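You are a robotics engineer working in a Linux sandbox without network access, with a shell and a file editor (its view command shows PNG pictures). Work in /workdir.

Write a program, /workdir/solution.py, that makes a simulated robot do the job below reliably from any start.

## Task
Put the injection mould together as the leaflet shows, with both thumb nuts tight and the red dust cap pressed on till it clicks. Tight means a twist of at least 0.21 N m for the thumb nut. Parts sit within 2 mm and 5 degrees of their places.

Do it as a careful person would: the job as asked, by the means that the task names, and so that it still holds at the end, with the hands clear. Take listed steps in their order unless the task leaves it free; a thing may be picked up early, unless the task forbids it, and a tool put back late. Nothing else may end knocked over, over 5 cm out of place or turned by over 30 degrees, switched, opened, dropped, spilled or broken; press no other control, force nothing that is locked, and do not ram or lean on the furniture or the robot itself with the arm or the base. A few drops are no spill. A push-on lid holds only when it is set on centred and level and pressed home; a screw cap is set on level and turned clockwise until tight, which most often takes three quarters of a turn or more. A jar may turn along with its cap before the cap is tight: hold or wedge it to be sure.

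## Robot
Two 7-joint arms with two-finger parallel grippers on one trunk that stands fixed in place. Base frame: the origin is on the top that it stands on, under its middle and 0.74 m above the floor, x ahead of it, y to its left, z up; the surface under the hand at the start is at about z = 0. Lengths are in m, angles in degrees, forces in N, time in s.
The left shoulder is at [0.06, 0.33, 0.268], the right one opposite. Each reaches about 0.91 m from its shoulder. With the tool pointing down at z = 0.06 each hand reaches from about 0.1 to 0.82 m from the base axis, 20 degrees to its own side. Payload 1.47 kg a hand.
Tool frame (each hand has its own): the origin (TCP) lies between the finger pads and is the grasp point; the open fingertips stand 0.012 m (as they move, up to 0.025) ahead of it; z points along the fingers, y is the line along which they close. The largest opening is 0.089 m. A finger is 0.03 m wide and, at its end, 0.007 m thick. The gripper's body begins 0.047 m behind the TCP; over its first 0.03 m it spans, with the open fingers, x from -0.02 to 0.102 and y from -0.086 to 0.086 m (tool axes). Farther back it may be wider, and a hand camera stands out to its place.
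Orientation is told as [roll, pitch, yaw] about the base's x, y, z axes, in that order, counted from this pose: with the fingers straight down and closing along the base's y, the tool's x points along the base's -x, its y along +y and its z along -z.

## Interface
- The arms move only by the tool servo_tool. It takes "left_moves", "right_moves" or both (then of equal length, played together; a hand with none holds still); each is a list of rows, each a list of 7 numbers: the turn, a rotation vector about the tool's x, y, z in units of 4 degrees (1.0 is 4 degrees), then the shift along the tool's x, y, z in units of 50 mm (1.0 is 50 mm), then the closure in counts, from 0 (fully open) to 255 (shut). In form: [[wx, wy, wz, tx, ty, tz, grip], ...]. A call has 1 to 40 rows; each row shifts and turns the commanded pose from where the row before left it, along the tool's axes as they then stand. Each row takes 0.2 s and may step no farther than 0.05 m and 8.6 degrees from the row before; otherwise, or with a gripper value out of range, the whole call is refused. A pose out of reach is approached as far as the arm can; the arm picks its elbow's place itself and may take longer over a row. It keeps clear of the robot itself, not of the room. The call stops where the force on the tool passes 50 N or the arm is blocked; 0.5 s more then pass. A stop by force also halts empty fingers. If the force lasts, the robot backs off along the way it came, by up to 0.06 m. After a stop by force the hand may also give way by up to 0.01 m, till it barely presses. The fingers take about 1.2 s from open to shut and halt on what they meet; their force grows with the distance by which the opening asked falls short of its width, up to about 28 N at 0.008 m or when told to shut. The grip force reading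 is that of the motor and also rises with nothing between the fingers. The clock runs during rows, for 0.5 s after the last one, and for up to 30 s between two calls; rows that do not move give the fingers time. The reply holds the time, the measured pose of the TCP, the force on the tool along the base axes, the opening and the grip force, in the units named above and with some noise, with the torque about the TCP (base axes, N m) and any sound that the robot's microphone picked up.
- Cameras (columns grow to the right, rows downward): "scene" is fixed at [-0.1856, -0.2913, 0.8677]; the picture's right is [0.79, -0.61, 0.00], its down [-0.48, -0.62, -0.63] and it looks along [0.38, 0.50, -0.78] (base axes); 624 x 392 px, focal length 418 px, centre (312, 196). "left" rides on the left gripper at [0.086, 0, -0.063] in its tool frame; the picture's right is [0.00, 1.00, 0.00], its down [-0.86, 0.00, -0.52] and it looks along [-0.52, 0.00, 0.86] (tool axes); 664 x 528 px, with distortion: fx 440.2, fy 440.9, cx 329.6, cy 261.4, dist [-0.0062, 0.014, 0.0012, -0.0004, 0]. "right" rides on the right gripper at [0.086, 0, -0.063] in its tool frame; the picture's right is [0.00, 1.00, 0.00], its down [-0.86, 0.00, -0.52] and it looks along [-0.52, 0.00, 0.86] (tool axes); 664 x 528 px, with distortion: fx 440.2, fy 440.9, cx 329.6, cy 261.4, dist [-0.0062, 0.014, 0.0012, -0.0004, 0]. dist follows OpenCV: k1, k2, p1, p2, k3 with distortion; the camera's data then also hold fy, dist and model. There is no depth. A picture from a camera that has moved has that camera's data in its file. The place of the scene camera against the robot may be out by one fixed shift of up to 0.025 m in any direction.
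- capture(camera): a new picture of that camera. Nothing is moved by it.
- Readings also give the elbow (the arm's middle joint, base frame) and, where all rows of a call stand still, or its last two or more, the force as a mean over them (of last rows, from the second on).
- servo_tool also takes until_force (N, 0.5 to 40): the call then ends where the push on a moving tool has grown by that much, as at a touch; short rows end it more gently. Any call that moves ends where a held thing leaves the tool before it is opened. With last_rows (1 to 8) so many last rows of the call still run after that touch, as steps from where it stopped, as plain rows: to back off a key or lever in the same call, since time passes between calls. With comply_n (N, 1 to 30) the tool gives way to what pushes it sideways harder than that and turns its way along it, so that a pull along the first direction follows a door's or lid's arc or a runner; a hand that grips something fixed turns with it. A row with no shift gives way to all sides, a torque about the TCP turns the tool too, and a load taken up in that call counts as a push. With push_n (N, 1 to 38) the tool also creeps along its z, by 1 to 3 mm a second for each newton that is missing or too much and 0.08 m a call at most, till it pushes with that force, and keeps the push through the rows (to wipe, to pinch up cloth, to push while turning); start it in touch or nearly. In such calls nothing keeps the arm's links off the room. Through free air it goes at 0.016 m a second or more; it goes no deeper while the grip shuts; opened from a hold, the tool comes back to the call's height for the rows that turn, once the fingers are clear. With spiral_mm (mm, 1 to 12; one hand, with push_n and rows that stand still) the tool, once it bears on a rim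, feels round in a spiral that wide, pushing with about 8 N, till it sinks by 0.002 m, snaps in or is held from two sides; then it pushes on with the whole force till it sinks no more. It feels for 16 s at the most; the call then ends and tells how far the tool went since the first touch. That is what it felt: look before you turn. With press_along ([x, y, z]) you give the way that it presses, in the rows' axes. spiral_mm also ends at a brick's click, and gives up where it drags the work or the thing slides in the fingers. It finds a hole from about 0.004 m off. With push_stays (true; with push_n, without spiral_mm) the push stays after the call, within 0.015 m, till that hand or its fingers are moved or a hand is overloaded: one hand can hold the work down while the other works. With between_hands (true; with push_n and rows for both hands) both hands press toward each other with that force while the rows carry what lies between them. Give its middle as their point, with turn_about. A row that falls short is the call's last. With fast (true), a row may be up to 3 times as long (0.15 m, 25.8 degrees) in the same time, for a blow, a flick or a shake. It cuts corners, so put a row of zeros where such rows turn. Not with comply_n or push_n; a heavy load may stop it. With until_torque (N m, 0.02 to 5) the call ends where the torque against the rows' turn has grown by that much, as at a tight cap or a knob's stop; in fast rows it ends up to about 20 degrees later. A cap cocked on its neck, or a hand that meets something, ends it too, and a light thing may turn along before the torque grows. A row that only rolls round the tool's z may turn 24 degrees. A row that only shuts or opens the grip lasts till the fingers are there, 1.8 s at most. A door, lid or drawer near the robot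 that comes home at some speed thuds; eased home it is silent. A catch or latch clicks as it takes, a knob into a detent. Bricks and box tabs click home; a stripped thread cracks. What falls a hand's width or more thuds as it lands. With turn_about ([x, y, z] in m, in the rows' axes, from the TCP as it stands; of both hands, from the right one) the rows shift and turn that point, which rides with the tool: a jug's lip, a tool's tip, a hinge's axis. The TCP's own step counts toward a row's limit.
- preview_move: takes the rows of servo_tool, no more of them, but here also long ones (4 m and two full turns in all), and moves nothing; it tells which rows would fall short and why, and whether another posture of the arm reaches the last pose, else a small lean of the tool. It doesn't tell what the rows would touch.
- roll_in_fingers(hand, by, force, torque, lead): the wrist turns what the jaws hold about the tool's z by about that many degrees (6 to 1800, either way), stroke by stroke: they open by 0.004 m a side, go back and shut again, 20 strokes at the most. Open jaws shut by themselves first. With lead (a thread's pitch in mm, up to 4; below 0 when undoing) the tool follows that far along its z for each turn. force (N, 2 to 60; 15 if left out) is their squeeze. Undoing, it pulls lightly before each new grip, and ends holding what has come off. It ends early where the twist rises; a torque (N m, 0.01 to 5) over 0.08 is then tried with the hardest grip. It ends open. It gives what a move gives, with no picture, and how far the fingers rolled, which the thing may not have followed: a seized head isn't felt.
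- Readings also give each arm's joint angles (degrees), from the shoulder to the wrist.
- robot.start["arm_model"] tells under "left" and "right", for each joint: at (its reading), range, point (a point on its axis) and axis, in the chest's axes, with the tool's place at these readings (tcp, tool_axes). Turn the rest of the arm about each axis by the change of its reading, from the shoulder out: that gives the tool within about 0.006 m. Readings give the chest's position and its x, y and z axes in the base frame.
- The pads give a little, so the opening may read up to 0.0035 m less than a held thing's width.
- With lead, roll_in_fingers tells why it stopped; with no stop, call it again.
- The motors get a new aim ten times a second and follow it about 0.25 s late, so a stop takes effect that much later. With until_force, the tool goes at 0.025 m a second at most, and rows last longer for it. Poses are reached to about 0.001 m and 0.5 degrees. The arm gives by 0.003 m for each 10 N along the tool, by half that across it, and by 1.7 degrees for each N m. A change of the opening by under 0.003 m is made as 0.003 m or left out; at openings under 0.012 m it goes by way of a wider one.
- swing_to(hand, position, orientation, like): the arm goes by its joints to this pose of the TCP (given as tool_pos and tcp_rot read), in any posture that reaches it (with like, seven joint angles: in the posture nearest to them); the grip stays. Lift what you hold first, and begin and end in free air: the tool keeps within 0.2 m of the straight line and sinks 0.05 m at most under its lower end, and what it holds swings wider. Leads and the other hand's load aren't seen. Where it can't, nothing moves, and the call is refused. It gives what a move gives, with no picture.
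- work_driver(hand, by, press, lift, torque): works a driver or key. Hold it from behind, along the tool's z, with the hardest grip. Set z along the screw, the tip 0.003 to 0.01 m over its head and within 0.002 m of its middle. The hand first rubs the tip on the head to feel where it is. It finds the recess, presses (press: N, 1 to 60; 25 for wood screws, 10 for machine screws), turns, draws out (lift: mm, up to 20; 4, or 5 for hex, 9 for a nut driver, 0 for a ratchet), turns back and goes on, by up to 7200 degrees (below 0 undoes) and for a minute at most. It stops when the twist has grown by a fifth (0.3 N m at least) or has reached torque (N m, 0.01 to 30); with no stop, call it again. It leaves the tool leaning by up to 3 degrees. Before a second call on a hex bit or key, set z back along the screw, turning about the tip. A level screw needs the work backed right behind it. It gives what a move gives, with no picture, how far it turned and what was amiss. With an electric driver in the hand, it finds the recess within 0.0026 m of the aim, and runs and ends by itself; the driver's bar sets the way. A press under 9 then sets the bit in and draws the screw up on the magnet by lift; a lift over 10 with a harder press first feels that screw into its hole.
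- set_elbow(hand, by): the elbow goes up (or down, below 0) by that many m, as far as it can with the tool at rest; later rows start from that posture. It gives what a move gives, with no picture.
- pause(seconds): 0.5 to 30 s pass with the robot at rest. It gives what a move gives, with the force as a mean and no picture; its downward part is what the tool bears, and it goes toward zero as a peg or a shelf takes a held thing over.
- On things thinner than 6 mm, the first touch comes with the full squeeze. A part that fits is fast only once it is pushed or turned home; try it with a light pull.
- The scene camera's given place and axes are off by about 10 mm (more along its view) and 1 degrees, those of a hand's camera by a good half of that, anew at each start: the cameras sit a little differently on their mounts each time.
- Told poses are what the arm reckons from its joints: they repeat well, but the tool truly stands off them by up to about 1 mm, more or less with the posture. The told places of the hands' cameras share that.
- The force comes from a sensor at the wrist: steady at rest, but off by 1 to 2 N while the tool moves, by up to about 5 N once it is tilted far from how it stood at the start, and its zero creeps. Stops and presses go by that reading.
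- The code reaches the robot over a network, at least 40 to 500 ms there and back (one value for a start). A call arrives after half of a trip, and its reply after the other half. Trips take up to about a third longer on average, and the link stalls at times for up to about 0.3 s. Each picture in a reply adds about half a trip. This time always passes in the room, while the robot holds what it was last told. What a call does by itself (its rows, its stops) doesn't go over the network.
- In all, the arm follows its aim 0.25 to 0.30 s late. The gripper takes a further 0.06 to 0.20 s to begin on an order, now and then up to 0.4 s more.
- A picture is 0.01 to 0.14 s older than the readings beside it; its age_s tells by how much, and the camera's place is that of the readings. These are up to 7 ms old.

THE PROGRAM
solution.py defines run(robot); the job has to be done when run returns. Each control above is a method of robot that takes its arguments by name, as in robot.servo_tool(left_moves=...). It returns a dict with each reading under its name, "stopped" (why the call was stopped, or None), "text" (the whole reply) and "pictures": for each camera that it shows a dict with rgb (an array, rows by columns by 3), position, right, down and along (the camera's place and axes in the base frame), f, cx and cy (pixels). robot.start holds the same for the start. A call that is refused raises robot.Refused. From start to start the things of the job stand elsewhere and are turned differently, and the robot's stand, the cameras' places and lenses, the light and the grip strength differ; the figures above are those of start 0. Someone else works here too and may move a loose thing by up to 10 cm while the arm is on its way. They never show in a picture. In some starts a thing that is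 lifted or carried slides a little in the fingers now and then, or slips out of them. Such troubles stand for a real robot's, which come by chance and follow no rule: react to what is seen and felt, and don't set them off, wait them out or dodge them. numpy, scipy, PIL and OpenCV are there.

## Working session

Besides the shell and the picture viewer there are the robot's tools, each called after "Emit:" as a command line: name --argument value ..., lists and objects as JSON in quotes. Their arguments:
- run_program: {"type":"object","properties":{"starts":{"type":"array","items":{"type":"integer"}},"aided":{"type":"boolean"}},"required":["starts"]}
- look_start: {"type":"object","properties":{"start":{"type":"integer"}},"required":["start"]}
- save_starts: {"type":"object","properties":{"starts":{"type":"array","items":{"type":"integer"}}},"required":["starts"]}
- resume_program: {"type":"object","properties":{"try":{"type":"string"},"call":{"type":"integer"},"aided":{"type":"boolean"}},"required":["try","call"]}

Start 0 reads:
time_s: 0.0
left_tool_pos: [0.3291, 0.395, 0.3705]
left_tcp_rot: [-0.2, 0.1, 0.1]
left_contact_force: [0.0, 0.0, 0.0]
left_moment: [0.0, 0.0, 0.0]
left_opening: 0.0887
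left_grip_force: 0.0
left_joint angles: [-51.8, -43.1, 23.0, 125.8, 15.7, 94.9, 146.8]
left_elbow: [-0.026, 0.188, 0.515]
right_tool_pos: [0.3874, 0.0566, 0.3196]
right_tcp_rot: [0.0, 0.0, 0.1]
right_contact_force: [0.0, 0.0, 0.0]
right_moment: [0.0, 0.0, 0.0]
right_opening: 0.0887
right_grip_force: 0.1
right_joint angles: [45.7, 5.3, 4.3, 95.5, -0.4, 79.2, -130.0]
right_elbow: [0.1128, -0.2699, 0.555]
chest position: [-0.0, 0.0001, 0.2681]
chest axes: [[1.0, 0.0004, 0.0], [-0.0004, 1.0, 0.0], [0.0, 0.0, 1.0]]
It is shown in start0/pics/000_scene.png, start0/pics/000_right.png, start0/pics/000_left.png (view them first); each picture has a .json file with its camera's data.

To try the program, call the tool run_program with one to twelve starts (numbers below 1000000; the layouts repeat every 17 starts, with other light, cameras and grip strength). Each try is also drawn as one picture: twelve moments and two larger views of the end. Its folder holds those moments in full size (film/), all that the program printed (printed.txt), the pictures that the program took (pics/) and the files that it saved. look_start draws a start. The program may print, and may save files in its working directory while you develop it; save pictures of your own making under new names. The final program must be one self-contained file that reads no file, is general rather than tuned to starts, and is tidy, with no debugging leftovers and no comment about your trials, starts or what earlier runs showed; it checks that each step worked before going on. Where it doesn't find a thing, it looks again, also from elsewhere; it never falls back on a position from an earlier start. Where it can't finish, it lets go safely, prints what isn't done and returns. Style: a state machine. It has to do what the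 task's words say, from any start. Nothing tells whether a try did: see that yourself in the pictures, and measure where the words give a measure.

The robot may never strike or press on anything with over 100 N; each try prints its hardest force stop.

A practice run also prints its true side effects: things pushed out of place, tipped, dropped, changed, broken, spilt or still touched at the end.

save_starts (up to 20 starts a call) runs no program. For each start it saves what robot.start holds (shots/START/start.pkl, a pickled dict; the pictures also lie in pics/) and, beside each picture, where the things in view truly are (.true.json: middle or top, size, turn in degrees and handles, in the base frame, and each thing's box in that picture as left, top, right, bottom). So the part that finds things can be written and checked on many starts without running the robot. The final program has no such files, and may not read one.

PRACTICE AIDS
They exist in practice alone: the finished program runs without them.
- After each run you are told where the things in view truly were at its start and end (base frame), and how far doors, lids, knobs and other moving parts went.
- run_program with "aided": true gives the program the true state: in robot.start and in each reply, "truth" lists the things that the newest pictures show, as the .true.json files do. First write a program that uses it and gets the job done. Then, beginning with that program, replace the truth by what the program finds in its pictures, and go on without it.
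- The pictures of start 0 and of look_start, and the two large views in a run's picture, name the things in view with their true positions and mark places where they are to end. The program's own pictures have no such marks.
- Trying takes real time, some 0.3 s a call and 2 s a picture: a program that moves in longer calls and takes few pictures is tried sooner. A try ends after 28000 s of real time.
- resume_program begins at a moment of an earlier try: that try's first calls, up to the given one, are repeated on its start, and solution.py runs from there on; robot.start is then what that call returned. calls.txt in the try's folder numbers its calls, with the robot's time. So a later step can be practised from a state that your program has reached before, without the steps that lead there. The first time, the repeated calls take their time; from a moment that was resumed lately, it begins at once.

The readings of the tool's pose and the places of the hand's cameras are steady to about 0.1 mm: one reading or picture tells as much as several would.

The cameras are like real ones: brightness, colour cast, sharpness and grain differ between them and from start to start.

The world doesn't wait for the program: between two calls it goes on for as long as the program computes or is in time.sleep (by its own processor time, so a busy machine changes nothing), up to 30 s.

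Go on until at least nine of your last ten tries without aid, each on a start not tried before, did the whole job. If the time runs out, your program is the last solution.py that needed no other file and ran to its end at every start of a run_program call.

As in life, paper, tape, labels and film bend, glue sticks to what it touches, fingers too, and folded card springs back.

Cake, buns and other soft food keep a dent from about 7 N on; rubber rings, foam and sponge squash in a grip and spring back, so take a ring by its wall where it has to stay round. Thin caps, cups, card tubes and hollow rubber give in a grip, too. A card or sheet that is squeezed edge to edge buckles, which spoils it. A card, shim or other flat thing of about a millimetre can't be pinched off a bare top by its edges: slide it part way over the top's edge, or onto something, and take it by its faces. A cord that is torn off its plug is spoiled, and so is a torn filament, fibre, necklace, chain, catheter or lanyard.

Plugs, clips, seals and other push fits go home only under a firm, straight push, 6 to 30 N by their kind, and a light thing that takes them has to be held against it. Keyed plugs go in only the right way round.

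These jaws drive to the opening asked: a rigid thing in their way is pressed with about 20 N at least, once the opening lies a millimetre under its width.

```bash
cd /workdir; ls -laR . | head -60; cat start0/pics/*.json; nproc; free -g; python3 -V; pip list 2>/dev/null | head -50
```

```text
.:
total 16
drwxr-xr-x  4 agent agent 4096 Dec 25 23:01 .
drwxr-xr-x 22 root  root  4096 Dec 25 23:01 ..
drwxr-xr-x  2 agent agent 4096 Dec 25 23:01 pics
drwxr-xr-x  3 agent agent 4096 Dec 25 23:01 start0

./pics:
total 8
drwxr-xr-x 2 agent agent 4096 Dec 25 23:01 .
drwxr-xr-x 4 agent agent 4096 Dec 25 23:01 ..

./start0:
total 12
drwxr-xr-x 3 agent agent 4096 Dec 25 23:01 .
drwxr-xr-x 4 agent agent 4096 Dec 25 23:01 ..
drwxr-xr-x 2 agent agent 4096 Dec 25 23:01 pics

./start0/pics:
total 1160
drwxr-xr-x 2 agent agent   4096 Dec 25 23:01 .
drwxr-xr-x 3 agent agent   4096 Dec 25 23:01 ..
-rw-r--r-- 1 agent agent    274 Jan  1  1970 000_left.json
-rw-r--r-- 1 agent agent 395893 Jan  1  1970 000_left.png
-rw-r--r-- 1 agent agent    272 Jan  1  1970 000_right.json
-rw-r--r-- 1 agent agent 413436 Jan  1  1970 000_right.png
-rw-r--r-- 1 agent agent    199 Jan  1  1970 000_scene.json
-rw-r--r-- 1 agent agent 353382 Jan  1  1970 000_scene.png
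{"position": [0.2421, 0.3951, 0.4336], "right": [-0.0013, 1.0, -0.0016], "down": [0.8572, 0.002, 0.5151], "along": [0.5151, -0.0006, -0.8572], "f": 440.2, "cx": 329.6, "cy": 261.4, "fy": 440.9, "dist": [-0.0062, 0.014, 0.0012, -0.0004, 0], "model": "radial", "age_s": 0.035}{"position": [0.3012, 0.0571, 0.3822], "right": [-0.0017, 1.0, 0.0013], "down": [0.8566, 0.0008, 0.5158], "along": [0.5158, 0.0021, -0.8566], "f": 440.2, "cx": 329.6, "cy": 261.4, "fy": 440.9, "dist": [-0.0062, 0.014, 0.0012, -0.0004, 0], "model": "radial", "age_s": 0.05}{"position": [-0.1856, -0.2913, 0.8677], "right": [0.791, -0.6118, 0.0], "down": [-0.4762, -0.6157, -0.6278], "along": [0.3841, 0.4966, -0.7784], "f": 418.2, "cx": 312.0, "cy": 196.0, "age_s": 0.085}2
               total        used        free      shared  buff/cache   available
Mem:               3           0           3           0           0           3
Swap:              0           0           0
Python 3.13.15
```

View /workdir/start0/pics/000_scene.png

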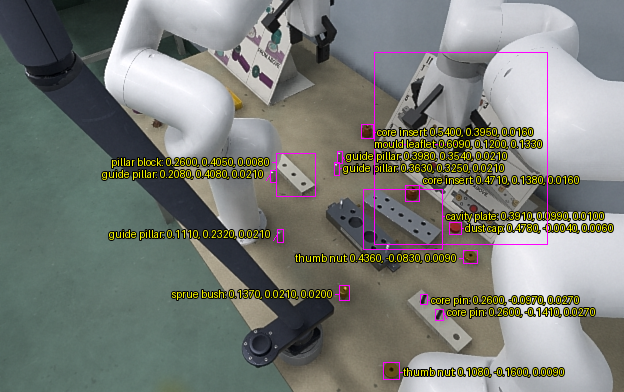

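View /workdir/start0/pics/000_right.png

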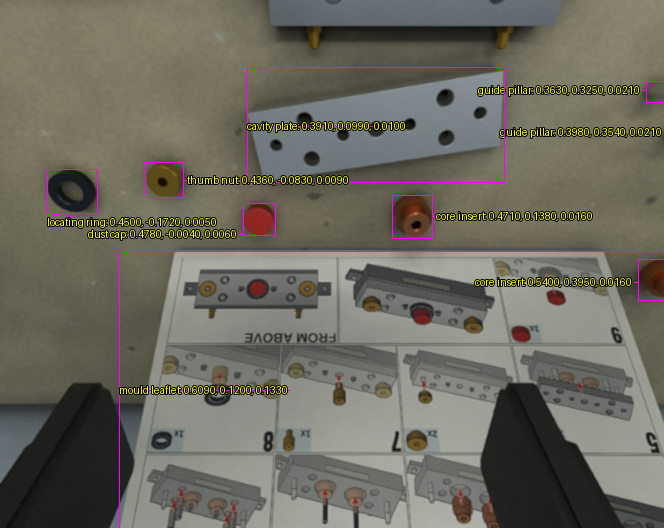

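View /workdir/start0/pics/000_left.png

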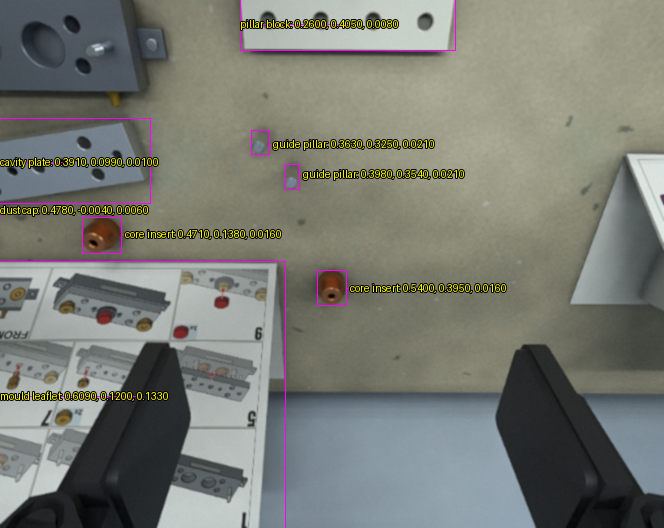

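Emit:
save_starts --starts '[0,1,2,3,4,5,6,7,8,9,10,11,12,13,14,15,16]'

```text
shots/0: start.pkl, pics/000_scene.true.json, pics/000_right.true.json, pics/000_left.true.json
shots/1: start.pkl, pics/000_scene.true.json, pics/000_right.true.json, pics/000_left.true.json
shots/2: start.pkl, pics/000_scene.true.json, pics/000_right.true.json, pics/000_left.true.json
shots/3: start.pkl, pics/000_scene.true.json, pics/000_right.true.json, pics/000_left.true.json
shots/4: start.pkl, pics/000_scene.true.json, pics/000_right.true.json, pics/000_left.true.json
shots/5: start.pkl, pics/000_scene.true.json, pics/000_right.true.json, pics/000_left.true.json
shots/6: start.pkl, pics/000_scene.true.json, pics/000_right.true.json, pics/000_left.true.json
shots/7: start.pkl, pics/000_scene.true.json, pics/000_right.true.json, pics/000_left.true.json
shots/8: start.pkl, pics/000_scene.true.json, pics/000_right.true.json, pics/000_left.true.json
shots/9: start.pkl, pics/000_scene.true.json, pics/000_right.true.json, pics/000_left.true.json
shots/10: start.pkl, pics/000_scene.true.json, pics/000_right.true.json, pics/000_left.true.json
shots/11: start.pkl, pics/000_scene.true.json, pics/000_right.true.json, pics/000_left.true.json
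shots/12: start.pkl, pics/000_scene.true.json, pics/000_right.true.json, pics/000_left.true.json
shots/13: start.pkl, pics/000_scene.true.json, pics/000_right.true.json, pics/000_left.true.json
shots/14: start.pkl, pics/000_scene.true.json, pics/000_right.true.json, pics/000_left.true.json
shots/15: start.pkl, pics/000_scene.true.json, pics/000_right.true.json, pics/000_left.true.json
shots/16: start.pkl, pics/000_scene.true.json, pics/000_right.true.json, pics/000_left.true.json
```

```bash
cd /workdir; ls -R shots | head -40; cat shots/0/pics/*.true.json; python3 -c "
import numpy, scipy, cv2, PIL; print(numpy.__version__, scipy.__version__, cv2.__version__, PIL.__version__)"; python3 -c "import matplotlib" ; python3 -c "import sklearn"; python3 -c "import torch"; which gcc g++ cc
```

```text
shots:
0
1
10
11
12
13
14
15
16
2
3
4
5
6
7
8
9

shots/0:
pics
start.pkl

shots/0/pics:
000_left.json
000_left.png
000_left.true.json
000_right.json
000_right.png
000_right.true.json
000_scene.json
000_scene.png
000_scene.true.json

shots/1:
pics
start.pkl

shots/1/pics:
000_left.json
{"time_s": 0.0, "things": [{"name": "guide pillar", "centre": [0.208, 0.408, 0.021], "size": [0.012, 0.012, 0.042], "yaw": 39.0, "tilt": 0, "foot_top_z": [0.0, 0.042]}, {"name": "guide pillar", "centre": [0.398, 0.354, 0.021], "size": [0.012, 0.012, 0.042], "yaw": 14.0, "tilt": 0, "foot_top_z": [0.0, 0.042], "box": [285, 164, 299, 189]}, {"name": "guide pillar", "centre": [0.363, 0.325, 0.021], "size": [0.012, 0.012, 0.042], "yaw": -121.0, "tilt": 0, "foot_top_z": [0.0, 0.042], "box": [251, 130, 269, 154]}, {"name": "guide pillar", "centre": [0.111, 0.232, 0.021], "size": [0.012, 0.012, 0.042], "yaw": 127.0, "tilt": 0, "foot_top_z": [0.0, 0.042]}, {"name": "core insert", "centre": [0.471, 0.138, 0.016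], "size": [0.034, 0.034, 0.032], "yaw": 174.0, "tilt": 0, "foot_top_z": [0.0, 0.032], "box": [82, 217, 121, 253]}, {"name": "core pin", "centre": [0.26, -0.097, 0.027], "size": [0.008, 0.008, 0.044], "yaw": -90.0, "tilt": 0, "foot_top_z": [0.005, 0.049]}, {"name": "core insert", "centre": [0.54, 0.395, 0.016], "size": [0.034, 0.034, 0.032], "yaw": 74.0, "tilt": 0, "foot_top_z": [0.0, 0.032], "box": [317, 270, 346, 305]}, {"name": "core pin", "centre": [0.26, -0.141, 0.027], "size": [0.008, 0.008, 0.044], "yaw": -90.0, "tilt": 0, "foot_top_z": [0.005, 0.049]}, {"name": "cavity plate", "centre": [0.391, 0.099, 0.01], "size": [0.2, 0.058, 0.02], "yaw": -81.0, "tilt": 0, "foot_top_z": [0.0, 0.02], "box": [-11, 118, 150, 203]}, {"name": "sprue bush", "centre": [0.137, 0.021, 0.02], "size": [0.022, 0.022, 0.04], "yaw": -2.0, "tilt": 0, "foot_top_z": [0.0, 0.04]}, {"name": "locating ring", "centre": [0.45, -0.172, 0.005], "size": [0.038, 0.038, 0.01], "yaw": 39.0, "tilt": 0, "foot_top_z": [0.0, 0.01]}, {"name": "dust cap", "centre": [0.478, -0.004, 0.006], "size": [0.028, 0.028, 0.012], "yaw": -84.0, "tilt": 0, "foot_top_z": [0.0, 0.013], "box": [-10, 229, -5, 245]}, {"name": "thumb nut", "centre": [0.108, -0.16, 0.009], "size": [0.028, 0.028, 0.018], "yaw": -108.0, "tilt": 0, "foot_top_z": [0.0, 0.018]}, {"name": "thumb nut", "centre": [0.436, -0.083, 0.009], "size": [0.028, 0.028, 0.018], "yaw": -143.0, "tilt": 0, "foot_top_z": [0.0, 0.018]}, {"name": "mould leaflet", "centre": [0.609, 0.12, 0.133], "size": [0.42, 0.193, 0.265], "yaw": -90.0, "tilt": 0, "foot_top_z": [0.0, 0.265], "box": [-13, 261, 285, 532]}, {"name": "pillar block", "centre": [0.26, 0.405, 0.008], "size": [0.179, 0.044, 0.016], "yaw": -90.0, "tilt": 0, "foot_top_z": [0.0, 0.016], "box": [240, -6, 455, 50]}]}{"time_s":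 0.0, "things": [{"name": "guide pillar", "centre": [0.208, 0.408, 0.021], "size": [0.012, 0.012, 0.042], "yaw": 39.0, "tilt": 0, "foot_top_z": [0.0, 0.042]}, {"name": "guide pillar", "centre": [0.398, 0.354, 0.021], "size": [0.012, 0.012, 0.042], "yaw": 14.0, "tilt": 0, "foot_top_z": [0.0, 0.042], "box": [666, 129, 669, 140]}, {"name": "guide pillar", "centre": [0.363, 0.325, 0.021], "size": [0.012, 0.012, 0.042], "yaw": -121.0, "tilt": 0, "foot_top_z": [0.0, 0.042], "box": [646, 81, 669, 102]}, {"name": "guide pillar", "centre": [0.111, 0.232, 0.021], "size": [0.012, 0.012, 0.042], "yaw": 127.0, "tilt": 0, "foot_top_z": [0.0, 0.042]}, {"name": "core insert", "centre": [0.471, 0.138, 0.016], "size": [0.034, 0.034, 0.032], "yaw": 174.0, "tilt": 0, "foot_top_z": [0.0, 0.032], "box": [392, 195, 432, 238]}, {"name": "core pin", "centre": [0.26, -0.097, 0.027], "size": [0.008, 0.008, 0.044], "yaw": -90.0, "tilt": 0, "foot_top_z": [0.005, 0.049]}, {"name": "core insert", "centre": [0.54, 0.395, 0.016], "size": [0.034, 0.034, 0.032], "yaw": 74.0, "tilt": 0, "foot_top_z": [0.0, 0.032], "box": [638, 259, 669, 300]}, {"name": "core pin", "centre": [0.26, -0.141, 0.027], "size": [0.008, 0.008, 0.044], "yaw": -90.0, "tilt": 0, "foot_top_z": [0.005, 0.049]}, {"name": "cavity plate", "centre": [0.391, 0.099, 0.01], "size": [0.2, 0.058, 0.02], "yaw": -81.0, "tilt": 0, "foot_top_z": [0.0, 0.02], "box": [247, 67, 504, 182]}, {"name": "sprue bush", "centre": [0.137, 0.021, 0.02], "size": [0.022, 0.022, 0.04], "yaw": -2.0, "tilt": 0, "foot_top_z": [0.0, 0.04]}, {"name": "locating ring", "centre": [0.45, -0.172, 0.005], "size": [0.038, 0.038, 0.01], "yaw": 39.0, "tilt": 0, "foot_top_z": [0.0, 0.01], "box": [47, 169, 97, 213]}, {"name": "dust cap", "centre": [0.478, -0.004, 0.006], "size":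 [0.028, 0.028, 0.012], "yaw": -84.0, "tilt": 0, "foot_top_z": [0.0, 0.013], "box": [243, 203, 275, 235]}, {"name": "thumb nut", "centre": [0.108, -0.16, 0.009], "size": [0.028, 0.028, 0.018], "yaw": -108.0, "tilt": 0, "foot_top_z": [0.0, 0.018]}, {"name": "thumb nut", "centre": [0.436, -0.083, 0.009], "size": [0.028, 0.028, 0.018], "yaw": -143.0, "tilt": 0, "foot_top_z": [0.0, 0.018], "box": [145, 162, 183, 197]}, {"name": "mould leaflet", "centre": [0.609, 0.12, 0.133], "size": [0.42, 0.193, 0.265], "yaw": -90.0, "tilt": 0, "foot_top_z": [0.0, 0.265], "box": [119, 251, 671, 532]}, {"name": "pillar block", "centre": [0.26, 0.405, 0.008], "size": [0.179, 0.044, 0.016], "yaw": -90.0, "tilt": 0, "foot_top_z": [0.0, 0.016]}]}{"time_s": 0.0, "things": [{"name": "guide pillar", "centre": [0.208, 0.408, 0.021], "size": [0.012, 0.012, 0.042], "yaw": 39.0, "tilt": 0, "foot_top_z": [0.0, 0.042], "box": [270, 170, 276, 182]}, {"name": "guide pillar", "centre": [0.398, 0.354, 0.021], "size": [0.012, 0.012, 0.042], "yaw": 14.0, "tilt": 0, "foot_top_z": [0.0, 0.042], "box": [337, 151, 342, 163]}, {"name": "guide pillar", "centre": [0.363, 0.325, 0.021], "size": [0.012, 0.012, 0.042], "yaw": -121.0, "tilt": 0, "foot_top_z": [0.0, 0.042], "box": [334, 162, 339, 175]}, {"name": "guide pillar", "centre": [0.111, 0.232, 0.021], "size": [0.012, 0.012, 0.042], "yaw": 127.0, "tilt": 0, "foot_top_z": [0.0, 0.042], "box": [277, 229, 283, 242]}, {"name": "core insert", "centre": [0.471, 0.138, 0.016], "size": [0.034, 0.034, 0.032], "yaw": 174.0, "tilt": 0, "foot_top_z": [0.0, 0.032], "box": [405, 185, 419, 201]}, {"name": "core pin", "centre": [0.26, -0.097, 0.027], "size": [0.008, 0.008, 0.044], "yaw": -90.0, "tilt": 0, "foot_top_z": [0.005, 0.049], "box": [420, 294, 427, 304]}, {"name": "core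 insert", "centre": [0.54, 0.395, 0.016], "size": [0.034, 0.034, 0.032], "yaw": 74.0, "tilt": 0, "foot_top_z": [0.0, 0.032], "box": [361, 124, 373, 138]}, {"name": "core pin", "centre": [0.26, -0.141, 0.027], "size": [0.008, 0.008, 0.044], "yaw": -90.0, "tilt": 0, "foot_top_z": [0.005, 0.049], "box": [435, 309, 443, 320]}, {"name": "cavity plate", "centre": [0.391, 0.099, 0.01], "size": [0.2, 0.058, 0.02], "yaw": -81.0, "tilt": 0, "foot_top_z": [0.0, 0.02], "box": [363, 189, 442, 249]}, {"name": "sprue bush", "centre": [0.137, 0.021, 0.02], "size": [0.022, 0.022, 0.04], "yaw": -2.0, "tilt": 0, "foot_top_z": [0.0, 0.04], "box": [339, 285, 349, 300]}, {"name": "locating ring", "centre": [0.45, -0.172, 0.005], "size": [0.038, 0.038, 0.01], "yaw": 39.0, "tilt": 0, "foot_top_z": [0.0, 0.01]}, {"name": "dust cap", "centre": [0.478, -0.004, 0.006], "size": [0.028, 0.028, 0.012], "yaw": -84.0, "tilt": 0, "foot_top_z": [0.0, 0.013], "box": [449, 222, 461, 234]}, {"name": "thumb nut", "centre": [0.108, -0.16, 0.009], "size": [0.028, 0.028, 0.018], "yaw": -108.0, "tilt": 0, "foot_top_z": [0.0, 0.018], "box": [383, 362, 399, 379]}, {"name": "thumb nut", "centre": [0.436, -0.083, 0.009], "size": [0.028, 0.028, 0.018], "yaw": -143.0, "tilt": 0, "foot_top_z": [0.0, 0.018], "box": [463, 250, 477, 263]}, {"name": "mould leaflet", "centre": [0.609, 0.12, 0.133], "size": [0.42, 0.193, 0.265], "yaw": -90.0, "tilt": 0, "foot_top_z": [0.0, 0.265], "box": [374, 52, 547, 244]}, {"name": "pillar block", "centre": [0.26, 0.405, 0.008], "size": [0.179, 0.044, 0.016], "yaw": -90.0, "tilt": 0, "foot_top_z": [0.0, 0.016], "box": [276, 153, 315, 196]}]}2.3.5 1.16.1 4.12.0 12.3.0Traceback (most recent call last):
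  File "<string>", line 1, in <module>
    import matplotlib
ModuleNotFoundError: No module named 'matplotlib'
Traceback (most recent call last):
  File "<string>", line 1, in <module>
    import sklearn
ModuleNotFoundError: No module named 'sklearn'
Traceback (most recent call last):
  File "<string>", line 1, in <module>
    import torch
ModuleNotFoundError: No module named 'torch'
which: no gcc in (/usr/local/sbin:/usr/local/bin:/usr/sbin:/usr/bin:/sbin:/bin)
which: no g++ in (/usr/local/sbin:/usr/local/bin:/usr/sbin:/usr/bin:/sbin:/bin)
which: no cc in (/usr/local/sbin:/usr/local/bin:/usr/sbin:/usr/bin:/sbin:/bin)
```

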